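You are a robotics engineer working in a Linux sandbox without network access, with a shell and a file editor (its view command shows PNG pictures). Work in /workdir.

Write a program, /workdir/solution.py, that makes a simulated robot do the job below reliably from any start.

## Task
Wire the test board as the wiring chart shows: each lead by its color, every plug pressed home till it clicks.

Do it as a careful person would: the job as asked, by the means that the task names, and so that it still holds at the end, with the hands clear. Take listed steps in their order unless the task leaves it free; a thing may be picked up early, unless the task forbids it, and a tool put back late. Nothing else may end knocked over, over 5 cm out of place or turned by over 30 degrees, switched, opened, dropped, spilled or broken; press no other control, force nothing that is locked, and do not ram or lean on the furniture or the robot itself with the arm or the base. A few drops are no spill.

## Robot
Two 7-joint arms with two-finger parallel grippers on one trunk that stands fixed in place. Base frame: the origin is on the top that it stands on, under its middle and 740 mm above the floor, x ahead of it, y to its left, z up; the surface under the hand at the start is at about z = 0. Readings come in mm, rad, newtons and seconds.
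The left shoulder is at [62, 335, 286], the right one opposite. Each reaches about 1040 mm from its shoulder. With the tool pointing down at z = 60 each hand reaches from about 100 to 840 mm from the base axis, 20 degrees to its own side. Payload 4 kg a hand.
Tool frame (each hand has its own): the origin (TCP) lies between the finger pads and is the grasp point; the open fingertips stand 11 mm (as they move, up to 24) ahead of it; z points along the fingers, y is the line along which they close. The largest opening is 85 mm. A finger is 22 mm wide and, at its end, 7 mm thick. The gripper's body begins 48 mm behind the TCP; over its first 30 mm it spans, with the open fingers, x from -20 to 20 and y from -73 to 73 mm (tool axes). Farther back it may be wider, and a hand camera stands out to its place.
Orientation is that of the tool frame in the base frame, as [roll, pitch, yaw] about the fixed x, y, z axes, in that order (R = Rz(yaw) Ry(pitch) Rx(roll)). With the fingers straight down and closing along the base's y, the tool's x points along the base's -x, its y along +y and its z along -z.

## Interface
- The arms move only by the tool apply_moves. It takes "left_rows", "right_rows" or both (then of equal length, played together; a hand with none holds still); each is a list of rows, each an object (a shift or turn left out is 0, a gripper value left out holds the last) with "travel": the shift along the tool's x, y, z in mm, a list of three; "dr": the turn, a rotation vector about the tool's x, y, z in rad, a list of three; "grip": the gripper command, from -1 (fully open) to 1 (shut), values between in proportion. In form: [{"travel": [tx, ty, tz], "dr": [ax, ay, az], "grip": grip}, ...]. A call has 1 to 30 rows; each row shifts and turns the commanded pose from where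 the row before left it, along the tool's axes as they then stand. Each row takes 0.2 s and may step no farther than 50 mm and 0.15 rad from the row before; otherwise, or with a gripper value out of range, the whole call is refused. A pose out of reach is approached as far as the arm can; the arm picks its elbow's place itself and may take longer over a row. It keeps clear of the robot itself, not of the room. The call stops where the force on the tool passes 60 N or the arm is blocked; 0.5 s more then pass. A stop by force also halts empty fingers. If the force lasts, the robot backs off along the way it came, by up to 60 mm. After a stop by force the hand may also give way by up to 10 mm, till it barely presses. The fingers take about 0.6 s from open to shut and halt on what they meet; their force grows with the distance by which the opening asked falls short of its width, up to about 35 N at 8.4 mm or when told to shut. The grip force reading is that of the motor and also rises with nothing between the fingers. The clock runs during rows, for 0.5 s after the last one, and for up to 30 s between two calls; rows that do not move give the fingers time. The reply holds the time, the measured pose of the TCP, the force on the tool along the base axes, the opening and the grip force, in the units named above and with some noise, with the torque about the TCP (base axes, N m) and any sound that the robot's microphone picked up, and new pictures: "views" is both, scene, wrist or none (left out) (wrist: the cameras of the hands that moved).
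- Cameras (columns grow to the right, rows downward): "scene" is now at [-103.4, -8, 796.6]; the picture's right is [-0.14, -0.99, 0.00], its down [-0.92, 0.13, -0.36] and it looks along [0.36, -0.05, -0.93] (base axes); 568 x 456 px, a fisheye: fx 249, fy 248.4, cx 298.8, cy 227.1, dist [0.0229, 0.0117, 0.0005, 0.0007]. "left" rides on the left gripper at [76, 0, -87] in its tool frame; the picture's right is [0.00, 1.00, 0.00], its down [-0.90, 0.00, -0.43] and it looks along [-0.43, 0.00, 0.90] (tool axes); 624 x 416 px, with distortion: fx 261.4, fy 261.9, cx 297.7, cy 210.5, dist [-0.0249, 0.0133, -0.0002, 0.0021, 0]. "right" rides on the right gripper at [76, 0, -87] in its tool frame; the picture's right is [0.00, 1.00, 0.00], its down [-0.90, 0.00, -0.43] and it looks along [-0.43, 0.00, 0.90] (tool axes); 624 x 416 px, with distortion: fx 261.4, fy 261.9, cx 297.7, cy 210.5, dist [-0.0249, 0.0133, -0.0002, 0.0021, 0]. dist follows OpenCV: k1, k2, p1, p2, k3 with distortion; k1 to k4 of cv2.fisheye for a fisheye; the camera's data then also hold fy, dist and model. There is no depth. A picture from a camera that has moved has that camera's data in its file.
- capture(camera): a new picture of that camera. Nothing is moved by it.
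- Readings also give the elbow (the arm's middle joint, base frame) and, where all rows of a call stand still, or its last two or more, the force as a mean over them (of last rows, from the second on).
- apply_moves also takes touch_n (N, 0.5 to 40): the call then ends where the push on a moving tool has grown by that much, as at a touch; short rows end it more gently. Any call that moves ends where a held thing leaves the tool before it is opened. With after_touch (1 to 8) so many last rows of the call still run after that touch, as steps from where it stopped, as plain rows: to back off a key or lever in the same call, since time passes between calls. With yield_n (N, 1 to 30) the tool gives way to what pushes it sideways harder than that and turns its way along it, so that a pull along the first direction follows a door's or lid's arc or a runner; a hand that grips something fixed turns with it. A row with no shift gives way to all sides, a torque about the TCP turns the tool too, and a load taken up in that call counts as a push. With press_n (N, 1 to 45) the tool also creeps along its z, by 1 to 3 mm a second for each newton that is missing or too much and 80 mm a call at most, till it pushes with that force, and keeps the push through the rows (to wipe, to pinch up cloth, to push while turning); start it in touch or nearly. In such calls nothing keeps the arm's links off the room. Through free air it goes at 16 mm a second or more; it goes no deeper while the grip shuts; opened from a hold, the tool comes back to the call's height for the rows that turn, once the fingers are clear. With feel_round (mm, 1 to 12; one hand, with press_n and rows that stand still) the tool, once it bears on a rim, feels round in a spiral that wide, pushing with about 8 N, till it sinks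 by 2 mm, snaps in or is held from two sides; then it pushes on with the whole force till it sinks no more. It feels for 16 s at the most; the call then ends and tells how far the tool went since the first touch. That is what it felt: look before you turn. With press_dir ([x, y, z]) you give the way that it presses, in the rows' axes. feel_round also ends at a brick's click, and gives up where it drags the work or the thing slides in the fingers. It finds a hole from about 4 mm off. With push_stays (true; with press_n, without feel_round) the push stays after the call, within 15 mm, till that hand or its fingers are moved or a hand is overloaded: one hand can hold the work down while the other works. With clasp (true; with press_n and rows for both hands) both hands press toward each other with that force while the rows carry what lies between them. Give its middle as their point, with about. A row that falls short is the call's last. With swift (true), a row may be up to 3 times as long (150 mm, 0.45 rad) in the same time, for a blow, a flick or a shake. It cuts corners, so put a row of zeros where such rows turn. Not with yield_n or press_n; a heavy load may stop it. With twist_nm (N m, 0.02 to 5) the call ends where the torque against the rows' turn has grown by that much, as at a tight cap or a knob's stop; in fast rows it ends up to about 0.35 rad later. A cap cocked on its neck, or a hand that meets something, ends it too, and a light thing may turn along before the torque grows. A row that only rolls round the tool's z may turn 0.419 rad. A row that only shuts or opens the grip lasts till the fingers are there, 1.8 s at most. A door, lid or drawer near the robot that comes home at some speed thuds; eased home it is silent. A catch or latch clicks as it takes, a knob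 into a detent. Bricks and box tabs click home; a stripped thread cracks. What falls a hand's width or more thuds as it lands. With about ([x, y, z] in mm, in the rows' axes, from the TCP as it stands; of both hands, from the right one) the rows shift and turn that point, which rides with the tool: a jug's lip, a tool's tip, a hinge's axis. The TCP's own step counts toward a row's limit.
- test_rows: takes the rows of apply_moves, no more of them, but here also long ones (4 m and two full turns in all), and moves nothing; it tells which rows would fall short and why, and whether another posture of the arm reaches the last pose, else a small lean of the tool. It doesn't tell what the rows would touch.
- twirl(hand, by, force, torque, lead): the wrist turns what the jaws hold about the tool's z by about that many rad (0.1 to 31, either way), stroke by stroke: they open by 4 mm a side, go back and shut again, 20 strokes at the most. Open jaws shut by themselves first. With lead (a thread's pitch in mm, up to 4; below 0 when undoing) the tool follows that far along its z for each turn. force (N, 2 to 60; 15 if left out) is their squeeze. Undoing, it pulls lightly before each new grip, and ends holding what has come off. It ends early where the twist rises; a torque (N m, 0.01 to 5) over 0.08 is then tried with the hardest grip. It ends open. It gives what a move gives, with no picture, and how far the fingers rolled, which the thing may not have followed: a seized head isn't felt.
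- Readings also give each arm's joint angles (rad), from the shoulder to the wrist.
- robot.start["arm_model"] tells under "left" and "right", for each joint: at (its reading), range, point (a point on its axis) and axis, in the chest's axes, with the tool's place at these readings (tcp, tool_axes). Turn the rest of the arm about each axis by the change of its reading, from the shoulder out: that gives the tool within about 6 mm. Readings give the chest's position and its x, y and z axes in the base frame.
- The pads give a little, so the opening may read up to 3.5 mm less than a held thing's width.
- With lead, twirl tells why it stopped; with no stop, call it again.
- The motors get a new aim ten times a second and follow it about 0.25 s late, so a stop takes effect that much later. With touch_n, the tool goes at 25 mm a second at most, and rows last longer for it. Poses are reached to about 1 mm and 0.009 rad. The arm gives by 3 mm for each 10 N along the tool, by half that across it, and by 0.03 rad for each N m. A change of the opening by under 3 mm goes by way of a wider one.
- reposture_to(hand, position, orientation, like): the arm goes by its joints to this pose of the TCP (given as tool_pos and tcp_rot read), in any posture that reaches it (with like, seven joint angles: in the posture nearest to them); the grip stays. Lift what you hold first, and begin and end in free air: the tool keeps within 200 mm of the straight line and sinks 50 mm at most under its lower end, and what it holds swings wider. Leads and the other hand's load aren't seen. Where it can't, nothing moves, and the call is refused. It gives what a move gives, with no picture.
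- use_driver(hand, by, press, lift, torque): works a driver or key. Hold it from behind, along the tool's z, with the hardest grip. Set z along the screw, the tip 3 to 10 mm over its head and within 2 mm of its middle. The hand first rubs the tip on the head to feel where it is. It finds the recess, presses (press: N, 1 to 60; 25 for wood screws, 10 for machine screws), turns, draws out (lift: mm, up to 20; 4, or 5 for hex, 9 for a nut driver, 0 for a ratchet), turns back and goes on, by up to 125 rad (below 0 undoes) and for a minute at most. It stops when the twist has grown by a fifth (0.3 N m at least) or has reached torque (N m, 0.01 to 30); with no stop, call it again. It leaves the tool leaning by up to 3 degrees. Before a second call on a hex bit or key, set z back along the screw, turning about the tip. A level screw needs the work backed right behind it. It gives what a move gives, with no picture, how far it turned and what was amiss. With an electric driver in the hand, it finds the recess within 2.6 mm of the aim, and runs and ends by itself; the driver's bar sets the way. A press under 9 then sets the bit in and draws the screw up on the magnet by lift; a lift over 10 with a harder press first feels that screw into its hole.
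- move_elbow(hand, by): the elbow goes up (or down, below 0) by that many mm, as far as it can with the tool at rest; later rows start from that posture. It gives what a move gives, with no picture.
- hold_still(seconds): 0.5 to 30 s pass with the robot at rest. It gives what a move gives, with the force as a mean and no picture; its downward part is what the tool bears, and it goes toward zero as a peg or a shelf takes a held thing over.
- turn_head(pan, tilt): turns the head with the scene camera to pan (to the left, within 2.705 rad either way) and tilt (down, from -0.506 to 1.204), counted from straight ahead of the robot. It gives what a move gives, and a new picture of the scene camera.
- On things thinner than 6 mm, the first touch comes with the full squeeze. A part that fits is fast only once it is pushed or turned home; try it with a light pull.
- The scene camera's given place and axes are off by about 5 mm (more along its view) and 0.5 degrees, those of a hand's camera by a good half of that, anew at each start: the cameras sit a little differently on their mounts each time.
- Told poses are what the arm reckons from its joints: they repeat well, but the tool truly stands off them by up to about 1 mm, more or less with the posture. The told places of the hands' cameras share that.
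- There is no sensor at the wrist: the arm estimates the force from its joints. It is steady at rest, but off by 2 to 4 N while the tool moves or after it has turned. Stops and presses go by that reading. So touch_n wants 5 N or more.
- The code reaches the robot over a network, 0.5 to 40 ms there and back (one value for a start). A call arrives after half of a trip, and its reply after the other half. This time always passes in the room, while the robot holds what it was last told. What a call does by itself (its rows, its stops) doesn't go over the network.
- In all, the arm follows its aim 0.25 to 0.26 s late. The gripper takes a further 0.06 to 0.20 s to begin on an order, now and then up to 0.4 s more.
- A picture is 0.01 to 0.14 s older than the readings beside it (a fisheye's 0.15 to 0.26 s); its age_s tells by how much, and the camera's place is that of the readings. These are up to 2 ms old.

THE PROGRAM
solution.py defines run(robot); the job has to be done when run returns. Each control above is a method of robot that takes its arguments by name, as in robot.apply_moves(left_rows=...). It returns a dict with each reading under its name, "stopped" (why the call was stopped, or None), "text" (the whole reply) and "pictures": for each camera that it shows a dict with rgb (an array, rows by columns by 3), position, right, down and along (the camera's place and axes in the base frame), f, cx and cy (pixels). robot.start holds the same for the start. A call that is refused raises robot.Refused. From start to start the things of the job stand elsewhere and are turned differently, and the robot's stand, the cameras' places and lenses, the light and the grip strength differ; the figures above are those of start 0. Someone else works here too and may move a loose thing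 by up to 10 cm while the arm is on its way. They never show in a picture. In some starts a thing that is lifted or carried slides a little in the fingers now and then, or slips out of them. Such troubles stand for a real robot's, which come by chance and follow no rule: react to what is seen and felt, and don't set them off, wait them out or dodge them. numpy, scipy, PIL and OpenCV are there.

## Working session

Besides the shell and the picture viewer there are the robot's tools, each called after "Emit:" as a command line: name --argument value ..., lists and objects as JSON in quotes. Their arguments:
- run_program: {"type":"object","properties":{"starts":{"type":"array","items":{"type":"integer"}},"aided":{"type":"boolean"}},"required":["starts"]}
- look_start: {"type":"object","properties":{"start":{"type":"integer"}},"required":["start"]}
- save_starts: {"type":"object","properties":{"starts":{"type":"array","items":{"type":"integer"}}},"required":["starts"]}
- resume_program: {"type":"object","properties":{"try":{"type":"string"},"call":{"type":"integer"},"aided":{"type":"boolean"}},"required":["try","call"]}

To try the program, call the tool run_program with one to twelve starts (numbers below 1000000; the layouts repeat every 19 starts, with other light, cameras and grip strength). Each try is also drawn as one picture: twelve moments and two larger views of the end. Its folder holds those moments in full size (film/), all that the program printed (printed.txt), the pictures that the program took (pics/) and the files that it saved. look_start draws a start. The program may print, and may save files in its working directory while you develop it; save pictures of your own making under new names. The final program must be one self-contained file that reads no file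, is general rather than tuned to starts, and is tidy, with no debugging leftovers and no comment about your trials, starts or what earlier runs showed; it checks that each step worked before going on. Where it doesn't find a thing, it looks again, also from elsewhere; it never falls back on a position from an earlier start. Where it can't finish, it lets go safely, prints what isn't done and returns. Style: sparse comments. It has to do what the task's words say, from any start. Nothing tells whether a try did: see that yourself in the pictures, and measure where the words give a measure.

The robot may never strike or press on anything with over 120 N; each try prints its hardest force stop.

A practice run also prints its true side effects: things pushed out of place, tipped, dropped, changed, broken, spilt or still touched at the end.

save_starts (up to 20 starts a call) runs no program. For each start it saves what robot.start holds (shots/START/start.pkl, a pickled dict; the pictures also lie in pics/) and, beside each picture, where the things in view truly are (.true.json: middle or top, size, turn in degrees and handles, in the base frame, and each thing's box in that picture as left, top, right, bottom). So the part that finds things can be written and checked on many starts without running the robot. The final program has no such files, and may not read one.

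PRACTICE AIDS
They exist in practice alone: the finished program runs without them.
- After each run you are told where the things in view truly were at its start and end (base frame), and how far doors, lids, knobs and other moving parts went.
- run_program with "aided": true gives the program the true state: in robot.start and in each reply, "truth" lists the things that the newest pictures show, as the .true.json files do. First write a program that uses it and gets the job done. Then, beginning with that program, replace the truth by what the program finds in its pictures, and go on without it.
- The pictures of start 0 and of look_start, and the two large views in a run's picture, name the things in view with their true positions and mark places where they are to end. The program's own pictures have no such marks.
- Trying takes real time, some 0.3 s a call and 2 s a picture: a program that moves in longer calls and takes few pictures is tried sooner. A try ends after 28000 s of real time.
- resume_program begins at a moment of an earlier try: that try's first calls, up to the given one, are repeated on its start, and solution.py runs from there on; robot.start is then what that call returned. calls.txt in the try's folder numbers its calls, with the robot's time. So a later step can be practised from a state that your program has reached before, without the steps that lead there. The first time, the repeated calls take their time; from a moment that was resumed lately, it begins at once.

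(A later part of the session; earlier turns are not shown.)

```bash
cd /workdir && cat src/f_plan.py src/g_job.py
```

```text
# ---------------------------------------------------------------- planning a plug's way

class Hold:
    """A plug between the fingers: its middle and the point it swivels about in the tool frame, its slant from the tool's z."""
    STRAIGHT = 8.0

    def __init__(self, colour, middle, slant, pivot, wide=True):
        self.colour, self.middle, self.slant, self.pivot, self.wide = colour, middle, slant, pivot, wide
        self.pose = Pose(middle, turn(Y, slant) @ [[0, 0, 1], [0, -1, 0], [1, 0, 0]])
        self.prong = PIN if colour == ROUND_LEAD else BLADE if wide else BLADE[[0, 2, 1]]
        self.tip = self.pose((BODY[0] + 2 * self.prong[0]) * X)

    def swivelled(self, slant):
        middle = self.pivot + turn(Y, slant - self.slant) @ (self.middle - self.pivot)
        return Hold(self.colour, middle, slant, self.pivot, self.wide)

    def straightened(self):
        return self.swivelled(np.copysign(self.STRAIGHT, self.slant))

    def upright_at(self, point, yaw):
        R = leaning(yaw, -self.slant)
        return Pose(point - R @ self.tip, R)


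def grip_frames(plug):
    """The plug's frame with y nearly level and z up, and whether y is then its wider side."""
    for across, wide in ((plug.R[:, 1], True), (plug.R[:, 2], False)):
        if abs(across[2]) < 0.8:
            flat = plug.p[2] < BODY[2] + 3 and abs(plug.R[2, 0]) < 0.25
            along = unit(plug.R[:, 0] * (1, 1, not flat))
            across = across * (1, 1, 0.6 * (abs(across[2]) > 0.4))
            up = unit(np.cross(along, across))
            up *= np.sign(up[2])
            yield Pose((*plug.p[:2], BODY[2] if flat else plug.p[2]), np.c_[along, np.cross(up, along), up]), wide


def grasp(frame, colour, lean, facing, height, wide):
    """The tool's pose on a plug, leaning over its cable, and the hold that gives. Facing -1 has the camera underneath."""
    R = turn(Y, -lean) @ np.diag([facing, -facing, -1.0])
    tool = Pose(np.array([-15 + 0.28 * lean, 0, height - BODY[2]]) - R @ (-11 * facing, 0, finger_reach(16)), R)
    side = tool.local(box_skin(-BODY * (1, 0, 1), BODY * (1, 0, 1), 1))
    pivot = side[(abs(side[:, 0]) < 11) & (side[:, 2] < finger_reach(16))].mean(0)
    return frame @ tool, Hold(colour, tool.inverse().p, facing * (90 - lean), pivot, wide)


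def lead_cover(views, colour, plug):
    """A function that tells how surely points lie in a lead, other than in the plug itself."""
    layers = []
    for view in views:
        own = np.zeros(view.open.shape, np.uint8)
        for low, high in (((-13.5, -9.3, -8.3), (13.5, 9.3, 8.3)), ((-30, -5, -5), (0, 5, 5)), ((0, -8, -6), (26, 8, 6))):
            cv2.fillConvexPoly(own, cv2.convexHull(np.int32(view.project(plug(box_skin(low, high, 99))).round())), 1)
        own = cv2.dilate(own, disc(1))
        layers.append([(matte(view, c, view.scale(plug.p)) > 0.5) * np.float32(1 - own * (c in (colour, "white"))) for c in COLOURS])

    def cover(points):
        seen = np.array([view.sees(points) for view in views])
        votes = np.array([[sample(image, view.project(points)) for image in images] for view, images in zip(views, layers)])
        return np.where(seen[:, None], votes, 1).min(0).max(0) * seen.any(0)
    return cover


def socket_yaws(room, name, hold):
    turns = range(0, 360, 30) if name in ROUND_SOCKETS else (0, 180) if hold.wide else (90, 270)
    return heading(room.board.R[:, 0]) + np.array(turns)


def insertions(arm, name, hold):
    """Ways to stand a held plug in a socket: the yaw, and the postures above it with their costs."""
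    for yaw in socket_yaws(arm.room, name, hold):
        home = hold.upright_at(arm.board(SOCKETS[name]) - 2 * hold.prong[0] * Z, yaw)
        room = min(arm.hand_clearance(home, 22), arm.room.distance(home(finger_points(22))).min())
        options, costs = arm.postures(home.shifted(SOCKET_HOVER * Z), home)
        if room > -1 and len(options):
            yield yaw, options, costs + max(0, 6 - room) / 3


def stations(arm, hold):
    """Ways to straighten a plug: its prong rests against a housing while the hand turns round it. Gives poses and a cost."""
    way = np.sign(hold.slant)
    corner = hold.tip + way * hold.prong[2] * hold.pose.R[:, 2]
    for middle, size, top in HOUSINGS[:-1]:
        for point, outward in zip(*outline(middle, np.array(size, float), top - 12, 25, 16)):
            point, yaw = arm.board(point), heading(way * arm.board.R @ outward)
            first, last = (leaning(yaw, way * 32 - h.slant) for h in (hold, hold.straightened()))
            first = Pose(point - first @ corner, first)
            last = Pose(first(hold.pivot) - last @ hold.pivot, last)
            back = 7 * arm.board.R @ outward
            poses = [first.shifted(back + 80 * Z), first.shifted(back), first, last, last.shifted(back), last.shifted(back + 80 * Z)]
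            body = np.r_[poses[1](hold.pose(box_skin(-BODY, BODY, 8))), poses[1](finger_points(16)), poses[4](finger_points(16))]
            if arm.room.distance(body).min() > 4 and min(arm.hand_clearance(pose, 16) for pose in poses[1:5]) > 8:
                crowding = sum(max(0, 1 - norm(arm.room.socket(name) - point) / 110) for name in arm.room.seated)
                yield poses, 2 * crowding


def chain(arm, before, after):
    """For each of the postures before, the cost of going on to the cheapest of the postures after."""
    options, costs = after
    return (arm.effort(before, options) + costs).min(-1)


def goals(arm, name, hold):
    ways = list(insertions(arm, name, hold))
    if not ways:
        raise Trouble(f"the {arm.hand} hand can't stand the plug in {name}")
    return np.concatenate([way[1] for way in ways]), np.concatenate([way[2] for way in ways])


def plan_grasp(arm, colour, plug, views, name):
    """The cheapest way to take a plug for a socket: its cost, style, opening and postures; or None."""
    cover, plans = lead_cover(views, colour, plug), []
    for (frame, wide), facing in product(grip_frames(plug), (1, -1)):
        try:
            onward = goals(arm, name, grasp(frame, colour, 45, facing, 1, wide)[1].straightened())
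        except Trouble:
            onward = None
        for lean, height in product((54, 46, 38, 30, 22, 10, 0), (1.3, 5)):
            tool, _ = grasp(frame, colour, lean, facing, height, wide)
            options, costs = arm.postures(tool.shifted(GRASP_HOVER * Z), tool)
            for gap in (32, 26, 22) if len(options) else ():
                fingers = tool(np.r_[finger_points(gap), finger_points(18)])
                centres, radii = hand_spheres(gap)
                room = min(arm.hand_clearance(tool, gap) - 1, arm.room.distance(fingers).min())
                if room < 0 or arm.hand_clearance(tool.shifted(GRASP_HOVER * Z), gap) < 8 or fingers[:, 2].min() < -0.5:
                    continue
                clutter = (arm.room.clutter_distance(tool(centres)) - radii).min()
                blocked = min(cover(np.r_[fingers, fingers + 6 * Z]).sum() / 4, 6)
                cost = (abs(lean - 48) / 20 + (facing < 0) + (height > 2) + (32 - gap) ** 2 / 60 + max(0, 5 - room) / 4
                        + np.clip(4 - clutter, 0, 8) / 6 + blocked)
                ahead = costs + (8 if onward is None else chain(arm, options, onward))
                plans.append((cost + (0.2 * arm.effort(arm.q, options) + ahead).min(), blocked,
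                              (lean, facing, height, wide), gap, (options, 3 * ahead)))
    return min(plans, key=lambda plan: plan[0], default=None)


# ---------------------------------------------------------------- the job

class Job:
    def __init__(self, robot):
        self.link, self.room = Link(robot), Room()
        self.left, self.right = self.arms = [Arm(self.link, self.room, hand) for hand in SIDE]
        self.left.other, self.right.other = self.right, self.left
        self.wiring = {}
        self.sightings = {colour: [] for colour in COLOURS}

    def overview(self, pan=0.0, tilt=1.0):
        view = View(self.link.call("turn_head", pan=pan, tilt=tilt)["pictures"]["scene"])
        for rod in self.left.rods() + self.right.rods() + [((60, y, 0), (60, y, 286), 54) for y in (-330, 330)]:
            view.hide_rod(*rod)
        return view

    def survey(self):
        room = self.room
        for arm in self.arms:
            x, y, z = arm.pose.p
            arm.slide(Pose((min(x, 400), y, max(z, 345)), arm.pose.R), gap=32)
            arm.park()
        for pan, tilt in ((0.0, 1.0), (0.4, 0.8), (-0.4, 0.8)):
            scene = self.overview(pan, tilt)
            board = find_board(scene)
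            chart = board and find_chart(scene, board)
            if chart:
                break
        else:
            raise Trouble("the board and its chart aren't to be seen")
        room.board, room.chart, room.wall = board, chart, chart.p[0] + CHART_FOOT
        views = [scene]
        for arm in self.arms[::-1]:
            s = arm.side
            wide = [arm.look(), arm.look_along((250, 400 * s, 0), 400, 60 * s, 10),
                    arm.look_along(board((30, 320 * s, 0)), 400, 40 * s, 0), arm.look_along((210, 150 * s, 0), 360, 0, 10)]
            close = [arm.look_along(board((-20, 40 * s, 30)), distance, yaw * s, lean)
                     for distance, yaw, lean in ((300, 10, 10), (260, 0, -12), (250, 90, 20), (260, 170, 10))]
            arm.board, arm.mount, misfit = calibrate(close, board)
            if misfit > 1.5:
                raise Trouble("the board doesn't look as expected")
            for view in wide:
                view.pose = view.told.nudged(arm.mount)
            views += wide
            if arm is self.left:
                room.board = self.left.board.toward(self.right.board, 0.5)
                room.chart = room.board @ board.inverse() @ chart
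                self.study_chart(arm)
            else:
                arm.park()
        map_obstacles(views, room)
        for colour in COLOURS:
            self.sight(colour, views[2:5] + views[6:])
        debug("survey", self)

    def study_chart(self, arm):
        scores = []
        for count, (y, z) in enumerate(((0, 170), (-40, 70), (-70, 180), (-110, 50), (60, 130))):
            view = arm.look_along(chart_face(self.room.chart)((0, y, z)), 270, 180, 44)
            self.room.chart = fit_chart(view, self.room.chart, (12, 8, 4, 2))
            scores.append(chart_scores(view, self.room.chart))
            wiring, margin = read_chart(scores)
            if count and margin > 0.04:
                self.wiring = wiring
                return
        raise Trouble("the chart can't be read")

    def loose(self, points):
        return (self.room.distance(points) > 2) & (trunk_distance(points) > 0) & (norm(points - self.room.board.p) < 720)

    def sight(self, colour, views):
        """Notes where plugs of a colour seem to lie, the likeliest first."""
        found = [(score, pose.p) for view in views for score, pose in find_plugs([view], colour, self.loose)]
        found = [(score - 0.3 * (self.room.clutter_distance(p[None])[0] < 0) - p[2] / 150, p) for score, p in found]
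        places = []
        for _, place in sorted(found, key=lambda f: -sum(max(score, 0) ** 3 for score, p in found if norm(p - f[1]) < 25)):
            if all(norm(place - other) > 25 for other in places):
                places.append(place)
        self.sightings[colour] = places[:4]

    def open_sockets(self, colour):
        return [name for name in self.wiring[colour] if name not in self.room.seated]

    def arm_for(self, place):
        return self.left if place[1] > self.room.board.p[1] / 2 else self.right

    def inspect(self, arm, colour, place):
        """Plugs near a place, and the views that show them."""
        views = [arm.look_at(place, 250)]
        rough = [pose for score, pose in find_plugs(views, colour, lambda p: self.loose(p) & (norm(p - place) < 200))]
        if not rough:
            return [], views
        if norm(rough[0].p - place) > 70:
            place = rough[0].p
        views.append(arm.look_at(place, 210, views))
        plugs = find_plugs(views, colour, lambda p: self.loose(p) & (norm(p - place) < 120))
        debug("inspect", self, arm, colour, plugs)
        return [pose for score, pose in plugs if score > max(0.45, 0.72 * plugs[0][0])][:len(self.open_sockets(colour))], views

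    def locate(self, colour):
        for searched in (False, True):
            for place in self.sightings[colour]:
                arm = self.arm_for(place)
                arm.other.park()
                plugs, views = self.inspect(arm, colour, place)
                if plugs:
                    others = [p for p in self.sightings[colour] if all(norm(p - plug.p) > 25 for plug in plugs)]
                    self.sightings[colour] = [plug.p for plug in plugs] + others
                    return arm, plugs, views
            if not searched:
                self.search(colour)
        raise Trouble(f"no loose {colour} plug is to be seen")

    def search(self, colour):
        views = []
        for arm in self.arms:
            arm.other.park()
            for x, y in ((-170, 380), (30, 340), (-190, 120), (0, 90)):
                with suppress(Trouble):
                    views.append(arm.look_at(self.room.board((x, y * arm.side, 0)), 360))
        self.sight(colour, views)

    def pick(self, colour, choosy):
        arm, plugs, views = self.locate(colour)
        name = min(self.open_sockets(colour), key=lambda name: norm(self.room.socket(name) - plugs[0].p))
        for arm in (arm, arm.other):
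            plans = [(plan, plug) for plug in plugs if (plan := plan_grasp(arm, colour, plug, views, name))]
            if plans:
                break
        else:
            raise Trouble(f"no hand can get at the {colour} plug")
        debug("plans", self, arm, name, plans)
        (_, blocked, style, gap, postures), plug = min(plans, key=lambda p: p[0][0] + norm(p[1].p - self.room.socket(name)) / 40)
        if choosy and blocked > 2:
            raise Trouble(f"another lead lies in the way of the {colour} plug")

        def aim():
            frames = {wide: frame for frame, wide in grip_frames(plug)}
            if style[3] not in frames:
                raise Trouble(f"the {colour} plug lies otherwise than it seemed")
            return grasp(frames[style[3]], colour, *style)

        arm.other.park()
        arm.slide(gap=gap)
        arm.travel(aim()[0].shifted(GRASP_HOVER * Z), postures)
        views.append(arm.look())
        mattes = [matte(view, colour, view.scale(plug.p)) for view in views]
        plug = fit_plug(views, mattes, colour, plug, lying)
        (score,), _ = plug_scores(views[-1], mattes[-1], colour, plug.p[None], plug.R[None], 1.8)
        debug("hover", self, arm, colour, plug, score)
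        if score < 0.4:
            raise Trouble(f"the {colour} plug is no longer where it was")
        tool, hold = aim()
        arm.reach(tool.shifted(20 * Z))
        arm.slide(tool, step=5, touch_n=12)
        if arm.pose.gap(tool)[0] > 4:
            raise Trouble(f"the fingers met something above the {colour} plug")
        arm.slide(gap=0, wait=4)
        if not 12.5 < arm.gap < 17.5:
            raise Trouble(f"the fingers closed to {arm.gap:.1f} mm, which is no plug's width")
        arm.hold = Hold(colour, hold.middle, hold.slant, hold.pivot, arm.gap > 15.1)
        self.sightings[colour].sort(key=lambda place: norm(place - plug.p) < 15)
        ends = [self.room.socket(name) for name in self.wiring[colour] if name in self.room.seated]
        arm.tether = (ends + self.sightings[colour])[0]
        arm.rise(tool.p[2] + 65)
        debug("held", self, arm)
        return arm, name

    def straighten(self, arm, name):
        hold = arm.hold
        onward, plans = goals(arm, name, hold.straightened()), []
        for poses, cost in stations(arm, hold):
            options, costs = arm.postures(poses[0], poses[2], poses[3], poses[5])
            if len(options):
                costs = costs + chain(arm, options, onward)
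                detour = norm(arm.pose.p - poses[2].p) + norm(poses[2].p - self.room.socket(name))
                plans.append((cost + detour / 120 + (arm.effort(arm.q, options) + costs).min(), poses, (options, costs)))
        if not plans:
            raise Trouble("there is no place to straighten the plug")
        _, poses, postures = min(plans, key=lambda plan: plan[0])
        arm.travel(poses[0], postures)
        debug("station", self, arm, poses)
        arm.reach(poses[1].shifted(25 * Z))
        arm.reach(poses[1], step=5, touch_n=10)
        arm.reach(poses[2], gap=arm.gap - 3.3, wait=2)
        for share in (0.25, 0.5, 0.75, 1):
            R = poses[2].toward(poses[3], share).R
            debug("pivot", self, arm, arm.reach(Pose(poses[2](hold.pivot) - R @ hold.pivot, R)))
        arm.slide(gap=0, wait=2)
        arm.hold = hold.straightened()
        arm.reach(poses[4])
        arm.reach(poses[5], step=20)
        debug("held", self, arm)

    def insert(self, arm, name):
        hold, socket = arm.hold, arm.board(SOCKETS[name])
        ways = list(insertions(arm, name, hold))
        if not ways:
            raise Trouble(f"the {arm.hand} hand can't stand the plug in {name}")
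        yaw, *postures = min(ways, key=lambda way: chain(arm, arm.q, way[1:]))
        mouth = hold.upright_at(socket, yaw)
        home = mouth.shifted(-2 * hold.prong[0] * Z)
        arm.travel(home.shifted(SOCKET_HOVER * Z), postures)
        arm.reach(mouth.shifted(12 * Z), step=20)
        debug("held", self, arm)
        clicks = self.link.heard("snap")
        down = (-Z @ home.R).tolist()
        debug("push", self, arm, home, arm.slide(home.shifted(-3 * Z), step=2.5, touch_n=7))
        if self.link.heard("snap") == clicks:
            debug("push", self, arm, home, arm.slide(wait=4, press_n=20, press_dir=down, feel_round=4))
        if self.link.heard("snap") == clicks:
            for angle in (4, -8, 12, -16, 8):
                tip = arm.aim(hold.tip)
                R = arm.aim.R @ turn(Y, angle)
                debug("push", self, arm, home, arm.slide(Pose(tip - R @ hold.tip, R), step=0.4, press_n=20, press_dir=down))
                if self.link.heard("snap") > clicks:
                    break
        if self.link.heard("snap") == clicks:
            raise Trouble(f"the {hold.colour} plug didn't click into {name}")
        debug("push", self, arm, home, arm.slide(wait=2, press_n=18, press_dir=down))
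        self.room.seated[name] = hold.colour
        arm.hold = arm.tether = None
        arm.slide(gap=23, wait=2)
        arm.rise(165)
        debug("seated", self, arm)

    def let_go(self, arm):
        arm.rise(150)
        if arm.hold:
            spot = self.room.board((-170, 150 * arm.side, 50))
            with suppress(Trouble):
                arm.travel(Pose(spot + 60 * Z, leaning(0, 35)))
                arm.slide(Pose(spot, arm.aim.R))
            arm.hold = arm.tether = None
        arm.slide(gap=32, wait=2)
        arm.rise(150)

    def wire(self):
        setbacks = dict.fromkeys(self.wiring, 0)
        while pending := [colour for colour in self.wiring if self.open_sockets(colour) and setbacks[colour] < 3]:
            colour = min(pending, key=lambda c: (setbacks[c] + len(self.open_sockets(c)), -sum(SOCKETS[n][0] for n in self.wiring[c])))
            try:
                arm, name = self.pick(colour, not setbacks[colour])
                self.straighten(arm, name)
                self.insert(arm, name)
            except Trouble as trouble:
                print(f"{colour} lead: {trouble}")
                setbacks[colour] += 1
                for arm in self.arms:
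                    self.let_go(arm)


def run(robot):
    job = Job(robot)
    try:
        job.survey()
        job.wire()
    except Trouble as trouble:
        print(f"Stopped: {trouble}")
    for arm in job.arms:
        with suppress(Trouble):
            arm.park()
    debug("end", job)
```

```bash
cd /workdir && cat src/c_cam.py src/d_board.py src/d_plug.py
```

```text
# ---------------------------------------------------------------- pictures

class View:
    """A picture with its camera. The mount's error is a shift and a turn in the camera's axes."""

    def __init__(self, picture, mount=np.zeros(6)):
        axes = np.array([picture["right"], picture["down"], picture["along"]], float).T
        self.told = Pose(picture["position"], Rotation.from_matrix(axes).as_matrix())
        self.pose = self.told.nudged(mount)
        self.rgb = cv2.GaussianBlur(np.asarray(picture["rgb"], np.float32), (0, 0), 0.6)
        self.focal = np.array([picture["f"], picture.get("fy", picture["f"])], float)
        self.centre = np.array([picture["cx"], picture["cy"]], float)
        self.dist = np.array(picture.get("dist", np.zeros(5)), float)
        self.fisheye = picture.get("model") == "fisheye"
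        self.open = np.ones(self.rgb.shape[:2], np.float32)

    def project(self, points):
        local, d = self.pose.local(points), self.dist
        x, y = np.moveaxis(np.clip(local[..., :2] / np.maximum(local[..., 2:], 1.0), -8, 8), -1, 0)
        r2 = x * x + y * y + 1e-12
        if self.fisheye:
            t = np.arctan(np.sqrt(r2))
            k = t * np.polyval([*d[::-1], 1], t * t) / np.sqrt(r2)
            return np.stack([x * k, y * k], -1) * self.focal + self.centre
        k = np.polyval([d[4], d[1], d[0], 1], np.minimum(r2, 3.0))
        u = x * k + 2 * d[2] * x * y + d[3] * (r2 + 2 * x * x)
        v = y * k + 2 * d[3] * x * y + d[2] * (r2 + 2 * y * y)
        return np.stack([u, v], -1) * self.focal + self.centre

    def rays(self, pixels):
        pixels = np.asarray(pixels, float)
        K = np.array([[self.focal[0], 0, self.centre[0]], [0, self.focal[1], self.centre[1]], [0, 0, 1]])
        flat = (cv2.fisheye if self.fisheye else cv2).undistortPoints(pixels.reshape(-1, 1, 2), K, self.dist)[:, 0]
        return unit(np.c_[flat, np.ones(len(flat))] @ self.pose.R.T).reshape(*pixels.shape[:-1], 3)

    def at_height(self, pixels, z):
        rays = self.rays(pixels)
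        return self.pose.p + rays * (z - self.pose.p[2]) / np.minimum(rays[..., 2:], -1e-3)

    def scale(self, point):
        """Pixels for each mm at a point."""
        return self.focal[0] / max(self.pose.local(point)[2], 1.0)

    def colours(self, points):
        return sample(self.rgb, self.project(points))

    def sees(self, points):
        return sample(self.open, self.project(points)) > 0.99

    def hide(self, points, rim=2):
        """Marks the pixels that the hull of these points covers."""
        points = points[self.pose.local(points)[:, 2] > 5]
        if len(points) > 2:
            hull = cv2.convexHull(np.int32(np.round(self.project(points))))
            cv2.fillConvexPoly(self.open, hull, 0)
            cv2.polylines(self.open, [hull], True, 0, max(1, 2 * rim))

    def hide_rod(self, a, b, radius):
        ball = radius * unit(box_skin((-1, -1, -1), (1, 1, 1), 0.7))
        stops = np.linspace(a, b, 5)
        for start, end in zip(stops, stops[1:]):
            if self.pose.local((start + end) / 2)[2] > radius:
                self.hide(np.r_[start + ball, end + ball])


def sample(image, pixels):
    flat = np.float32(pixels).reshape(-1, 2)
    padded = np.resize(flat, (len(flat) // 512 + 1, 512, 2))
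    values = cv2.remap(image, padded, None, cv2.INTER_LINEAR).reshape(-1, *image.shape[2:])
    return values[:len(flat)].reshape((*np.shape(pixels)[:-1], *image.shape[2:]))


def ramp(values, zero, one):
    return np.clip((values - zero) / (one - zero), 0, 1).astype(np.float32)


def disc(radius):
    r = int(radius)
    return np.uint8(np.hypot(*np.mgrid[-r:r + 1, -r:r + 1]) <= radius)


def wood(rgb):
    r, g, b = np.moveaxis(np.log(rgb + 8), -1, 0)
    return ramp(r - b, 0.25, 0.42) * ramp(g - b, 0.14, 0.26) * ramp(r - g, 0.0, 0.06)


def find_board(view):
    """The board's rough pose, by matching its bare wood."""
    grid = Room.grid(BOARD_SIZE[2])
    plan = np.float32((wood(view.colours(grid)) - 0.4) * view.sees(grid))
    patch = np.stack([*np.mgrid[-66:67, -66:67] * Room.CELL, np.zeros((133, 133))], -1)
    best = (0.0, None)
    for yaw in np.arange(-60, 60, 1.0):
        local = (patch @ turn(Z, yaw))[..., :2]
        beyond = (abs(local) - BOARD_SIZE[:2] / 2).max(-1)
        shape = np.float32(2.0 * (beyond < 0) - (beyond < 20))
        for middle, size, _ in HOUSINGS:
            shape[(abs(local - middle) < np.array(size) / 2).all(-1)] = -1
        _, score, _, (j, i) = cv2.minMaxLoc(cv2.filter2D(plan, -1, shape / abs(shape).sum()))
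        if score > best[0]:
            best = score, Pose(grid[i, j] * (1, 1, 0), turn(Z, yaw))
    return best[1] if best[0] > 0.15 else None


def outline(middle, size, z, step, margin):
    """Points round a level rectangle, and the outward direction at each."""
    points, outward = [], []
    for normal in (X, Y, -X, -Y):
        along = np.cross(Z, normal)
        half, out = abs(along[:2]) @ size / 2 - margin, abs(normal[:2]) @ size / 2
        for s in np.linspace(-half, half, int(2 * half / step) + 2):
            points.append((*middle, z) + out * normal + s * along)
            outward.append(normal)
    return np.array(points), np.array(outward)


def find_steps(view, image, points, tangents, outward, span, signed=True):
    """Where the image falls most steeply near each point of an edge: pixels, their outward normals, how clear each is."""
    pixels = view.project(points)
    normals = unit(view.project(points + tangents) - pixels)[:, ::-1] * (1, -1)
    normals *= np.sign(((view.project(points + outward) - pixels) * normals).sum(1))[:, None]
    offsets = np.arange(-span - 1.25, span + 1.3, 0.25)
    lines = pixels[:, None] + offsets[:, None] * normals[:, None]
    profile = sample(image, lines)
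    fall = profile[:, :-8] - profile[:, 8:]
    fall = fall if signed else abs(fall)
    k = np.clip(fall.argmax(1), 1, fall.shape[1] - 2)
    before, peak, after = (fall[np.arange(len(k)), k + d] for d in (-1, 0, 1))
    offset = offsets[k + 4] + 0.125 * np.clip((before - after) / np.minimum(before + after - 2 * peak, -1e-6), -2, 2)
    seen = (sample(view.open, lines).min(1) > 0.99) & (peak >= np.maximum(before, after))
    return pixels + offset[:, None] * normals, normals, peak * seen


def board_steps(view, board, span):
    """Edges of the board as seen in one view: points in the board's frame, pixels and normals."""
    eye = board.local(view.pose.p)
    shade = np.log(view.rgb.mean(2) + 25)
    warmth = (view.rgb[..., 0] - view.rgb[..., 2]) / 60
    rim, outward = outline((0, 0), BOARD_SIZE[:2], BOARD_SIZE[2], 12, 8)
    rim[((eye - rim) * outward).sum(1) > 0, 2] = 0
    groups = [(warmth, rim, outward, True)]
    groups += [(-warmth, *outline(middle, LABEL_SIZE, BOARD_SIZE[2], 9, 3), True) for middle in LABELS]
    if span < 4:
        groups += [(shade, *outline(at[:2], SOCKET_MOUTH, at[2], 2.5, 2.5), False)
                   for name, at in SOCKETS.items() if name not in ROUND_SOCKETS]
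    found = []
    for image, points, outward, signed in groups:
        pixels, normals, clear = find_steps(view, image, board(points), np.cross(Z, outward) @ board.R.T,
                                            outward @ board.R.T, span, signed)
        sight = points[:, None] + unit(eye - points)[:, None] * np.arange(6, 70, 5)[:, None]
        keep = (clear > 0.1) & (housing_distance(sight).min(1) > 2)
        found.append((points[keep], pixels[keep], normals[keep]))
    return [np.concatenate(part) for part in zip(*found)]


def calibrate(views, board):
    """The board's pose and the error of a hand camera's mount, from several of its views, and the misfit in pixels."""
    def apply(state):
        for view in views:
            view.pose = view.told.nudged(state[:6])
        return board.nudged([*state[6:9], 0, 0, state[9]])

    def misses(state):
        pose = apply(state)
        return np.concatenate([((view.project(pose(points)) - pixels) * normals).sum(1)
                               for view, (points, pixels, normals) in zip(views, steps)] + [state / spread])

    spread = np.array([4, 4, 5, 0.01, 0.01, 0.01, 30, 30, 0.4, 0.1])
    state = np.zeros(10)
    for span in (14, 9, 5, 3, 2, 2):
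        pose = apply(state)
        steps = [board_steps(view, pose, span) for view in views]
        fit = least_squares(misses, state, loss="soft_l1", f_scale=span / 4, x_scale=spread)
        state = fit.x
    return apply(state), state[:6], np.median(abs(fit.fun))


def oddities(view, room):
    """Pixels that are much brighter than the table, and pixels that differ from it in any way."""
    shades = np.log(cv2.blur(view.rgb, (3, 3)) + 20)
    rows, columns = np.indices(view.open.shape) / 300 - 0.9
    terms = np.stack([rows ** i * columns ** j for i in range(3) for j in range(3 - i)], -1).astype(np.float32)
    spots = Room.grid()[::3, ::3].reshape(-1, 3)
    spots = spots[(abs(room.board.local(spots)[:, :2] + (60, 0)) < (260, 560)).all(1)]
    pixels = view.project(spots[view.sees(spots) & (room.distance(spots) > 25)])
    seen, at = sample(shades, pixels), sample(terms, pixels)
    table = np.ptp(seen, axis=1) < 0.25
    if table.sum() < 100:
        return np.ones((2, *view.open.shape), np.float32)
    level = np.median(seen[table], 0)
    slope = np.zeros((terms.shape[2], 3))
    for _ in range(4):
        off = seen - level - at @ slope
        table = (np.ptp(off, axis=1) < 0.1) & (abs(off[:, 0]) < 0.3)
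        slope = np.linalg.solve(at[table].T @ at[table] + 0.02 * len(at) * np.eye(len(slope)), at[table].T @ (seen - level)[table])
    off = shades - level - terms @ slope
    bright = (off[..., 0] > 0.25) & (np.ptp(off, axis=2) < 0.3)
    return np.float32([bright, bright | (np.ptp(off, axis=2) > 0.11) | (off[..., 0] < -0.35)])


def map_obstacles(views, room):
    """Enters the tall sheets and the low things that most views agree on; cables are too thin to count."""
    def footprint(kind, z, gaps, width):
        grid = Room.grid(z)
        odd = [cv2.morphologyEx(sample(mask[kind], view.project(grid)), cv2.MORPH_CLOSE, disc(gaps))
               for view, mask in zip(views, masks)]
        seen = np.array([view.sees(grid) for view in views])
        taken = ((odd * seen).sum(0) > 0.72 * seen.sum(0)) & (room.distance(Room.grid()) > 14)
        taken = cv2.dilate(cv2.erode(np.uint8(taken), disc(width)), disc(1.4 * width))
        return np.minimum(cv2.distanceTransform(1 - taken, cv2.DIST_L2, 5), 1e3) * Room.CELL - Room.CELL / 2

    masks = [oddities(view, room) for view in views]
    room.tall, room.low = footprint(0, 0, 6, 11), footprint(1, 20, 1, 3.5)


# ---------------------------------------------------------------- plugs

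def hue_match(rgb, colour):
    r, g, b = np.moveaxis(np.log(rgb + 20), -1, 0)
    if colour == "red":
        return (r - g - abs(g - b)) / 0.55
    if colour == "yellow":
        return (g - b - 1.5 * abs(r - g)) / 0.5
    if colour == "green":
        return np.minimum(0.7 * (g - r), g - b) / 0.28
    return (b - g - 0.6 * abs(g - r)) / 0.27


def matte(view, colour, scale):
    """About 1 where a lead of that colour shows and 0 elsewhere; scale is in pixels for each mm."""
    if colour != "white":
        return np.float32(np.clip(hue_match(view.rgb, colour) - 0.15, 0, 1.1) / 0.85)
    blue = view.rgb[..., 2]
    usual = np.median(blue[view.open > 0])
    speckle = 255 * (np.indices(blue.shape).sum(0) % 2)
    ground = cv2.medianBlur(np.uint8(np.where((view.open > 0) & (blue > 0.55 * usual), blue, speckle)), 2 * int(45 * min(scale, 2)) + 1)
    light = np.log((blue + 20) / (np.clip(ground, 0.7 * usual, 1.6 * usual) + 20))
    vivid = np.ptp(view.rgb, axis=2) / (view.rgb.max(2) + 20)
    return np.float32(np.clip((light - 0.04) / 0.38, 0, 1.3)) * ramp(vivid, 0.33, 0.22)


def plug_edges():
    """Points on the body's edges with each edge's direction and the normals of its two faces."""
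    rows = []
    for along, one, two in ((X, Y, Z), (Y, X, Z), (Z, X, Y)):
        for a in (one, -one):
            for b in (two, -two):
                shares = (-0.75, -0.25, 0.25, 0.75) if along[0] else (-0.65, 0.65)
                rows += [((a + b + share * along) * BODY, along, a, b) for share in shares]
    return np.moveaxis(np.array(rows), 1, 0)


def plug_contour(eyes, colour, edges=plug_edges()):
    """A plug's outline from each eye, in its own frame: points, tangents, outward directions and weights."""
    points, tangents, a, b = edges
    sight = unit(eyes[:, None] - points)
    across = np.cross(tangents, sight)
    weights = norm(across) * (((sight * a).sum(-1) > 0) != ((sight * b).sum(-1) > 0))
    if colour == "white":
        weights = weights * np.where(a[:, 0] > 0, 0.0, np.where(a[:, 0] < 0, 2.0, 1.0))
    outward = unit(across) * np.sign((across * (a + b)).sum(-1))[..., None]
    rounding = 1.3 * (abs(outward).sum(-1, keepdims=True) - 1)
    depth, radius = np.repeat([[-17.0, -19.5, -22.0, -27.0], [3.4, 3.0, 2.6, 2.0]], 2, 1)
    side = np.cross(X, unit(eyes))[:, None] * np.tile([1, -1], 4)[:, None]
    sleeve = depth[:, None] * X + radius[:, None] * unit(side)
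    return (np.concatenate([points - rounding * outward, sleeve], 1), np.r_[tangents, [X] * 8],
            np.concatenate([outward, unit(side)], 1), np.concatenate([weights, 0.8 * norm(side) ** 2], 1))


def plug_scores(view, image, colour, places, turns, margin):
    """How well plugs at these poses match a matte, and how much of each is in view."""
    points, _, outward, weights = plug_contour(np.einsum("ni,nij->nj", view.pose.p - places, turns), colour)
    inner, outer = (view.project(places[:, None] + (points + d * outward) @ turns.transpose(0, 2, 1)) for d in (-margin, margin))
    seen = weights * (np.minimum(sample(view.open, inner), sample(view.open, outer)) > 0.99)
    contrast = np.minimum(sample(image, inner) - sample(image, outer), 0.8) / 0.8
    solid = np.minimum(sample(image, view.project(places)) / 0.5, 1)
    return solid * (seen * contrast).sum(1) / weights.sum(1), seen.sum(1) / weights.sum(1)


def fit_plug(views, mattes, colour, pose, prior, spans=(4, 3, 2, 1.5)):
    def misses(step):
        moved = pose.nudged(step)
        return np.concatenate([((view.project(moved(points)) - pixels) * normals).sum(1) * weights
                               for view, (points, pixels, normals, weights) in zip(views, steps)] + [prior(moved)])

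    for span in spans:
        steps = []
        for view, image in zip(views, mattes):
            (points,), tangents, (outward,), (weights,) = plug_contour(pose.local(view.pose.p)[None], colour)
            pixels, normals, clear = find_steps(view, image, pose(points), tangents @ pose.R.T, outward @ pose.R.T,
                                                np.clip(span * view.scale(pose.p), 1, 12))
            steps.append((points, pixels, normals, np.sqrt(weights) * ramp(clear, 0.06, 0.3)))
        pose = pose.nudged(least_squares(misses, np.zeros(6), loss="soft_l1", f_scale=0.7,
                                         x_scale=(1, 1, 1, 0.1, 0.1, 0.1), max_nfev=12).x)
    return pose


def lying(pose):
    """How unlike a plug that lies on one of its faces a pose is."""
    up = pose.R[2]
    lowest = pose.p[2] - max(abs(up) @ BODY, abs(up) @ (23, 2.5, 2.5))
    return np.array([2 * min(lowest, 0), (pose.p[2] - BODY[2]) / 12, 5 * up[0], 5 * up[1] * up[2]])


def find_plugs(views, colour, allowed):
    """Poses of the plugs of one colour that the last view shows where allowed(points) holds, the clearest first."""
    def scores(places, turns, margin):
        score, seen = np.array([plug_scores(v, m, colour, places, turns, margin) for v, m in zip(views, mattes)]).sum(0)
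        return score / np.maximum(seen, 0.6 + 0.2 * len(views))

    mattes = [matte(view, colour, view.focal[0] / view.pose.p[2]) for view in views]
    view, heights = views[-1], (7, 12, 19, 27, 35, 43, 51, 60)
    pixels = np.moveaxis(np.indices(view.open.shape)[::-1], 0, -1)
    thick = ndimage.distance_transform_edt(mattes[-1] * view.open > 0.35)
    pixels, thick = pixels[thick > 2], thick[thick > 2]
    if not len(pixels):
        return []
    ground = view.at_height(pixels, BODY[2])
    thick = thick * view.pose.local(ground)[:, 2] / view.focal[0]
    order = [k for k in np.argsort(-thick) if 4.5 < thick[k] < 18]
    seeds = pixels[order][np.unique(np.round(ground[order, :2] / 4), axis=0, return_index=True)[1]]
    places = np.concatenate([view.at_height(seeds, z) for z in heights]) if len(seeds) else np.zeros((0, 3))
    places = places[allowed(places)]
    for other, image in zip(views, mattes):
        places = places[~other.sees(places) | (sample(cv2.blur(image, (3, 3)), other.project(places)) > 0.35)]
    if not len(places):
        return []
    turns = turn(Z, np.arange(0, 360, 15.0))
    table = np.array([scores(places, np.broadcast_to(R, (len(places), 3, 3)), 3.0) for R in turns]) - places[:, 2] / 600
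    found, left = [], table.max(0)
    for _ in range(8):
        k = left.argmax()
        if left[k] < 0.25:
            break
        pose = fit_plug(views, mattes, colour, Pose(places[k], turns[table[:, k].argmax()]), lying)
        found.append((scores(pose.p[None], pose.R[None], 1.8)[0], pose))
        left[norm(np.cross(places - places[k], unit(places[k] - view.pose.p))) < 9] = 0
    plugs = []
    for score, pose in sorted(found, key=lambda f: -f[0]):
        sight = unit(pose.p - view.pose.p)
        if score > 0.3 and allowed(pose.p[None])[0] and all(norm(np.cross(pose.p - other.p, sight)) > 13 for _, other in plugs):
            plugs.append((score, pose))
    return plugs
```

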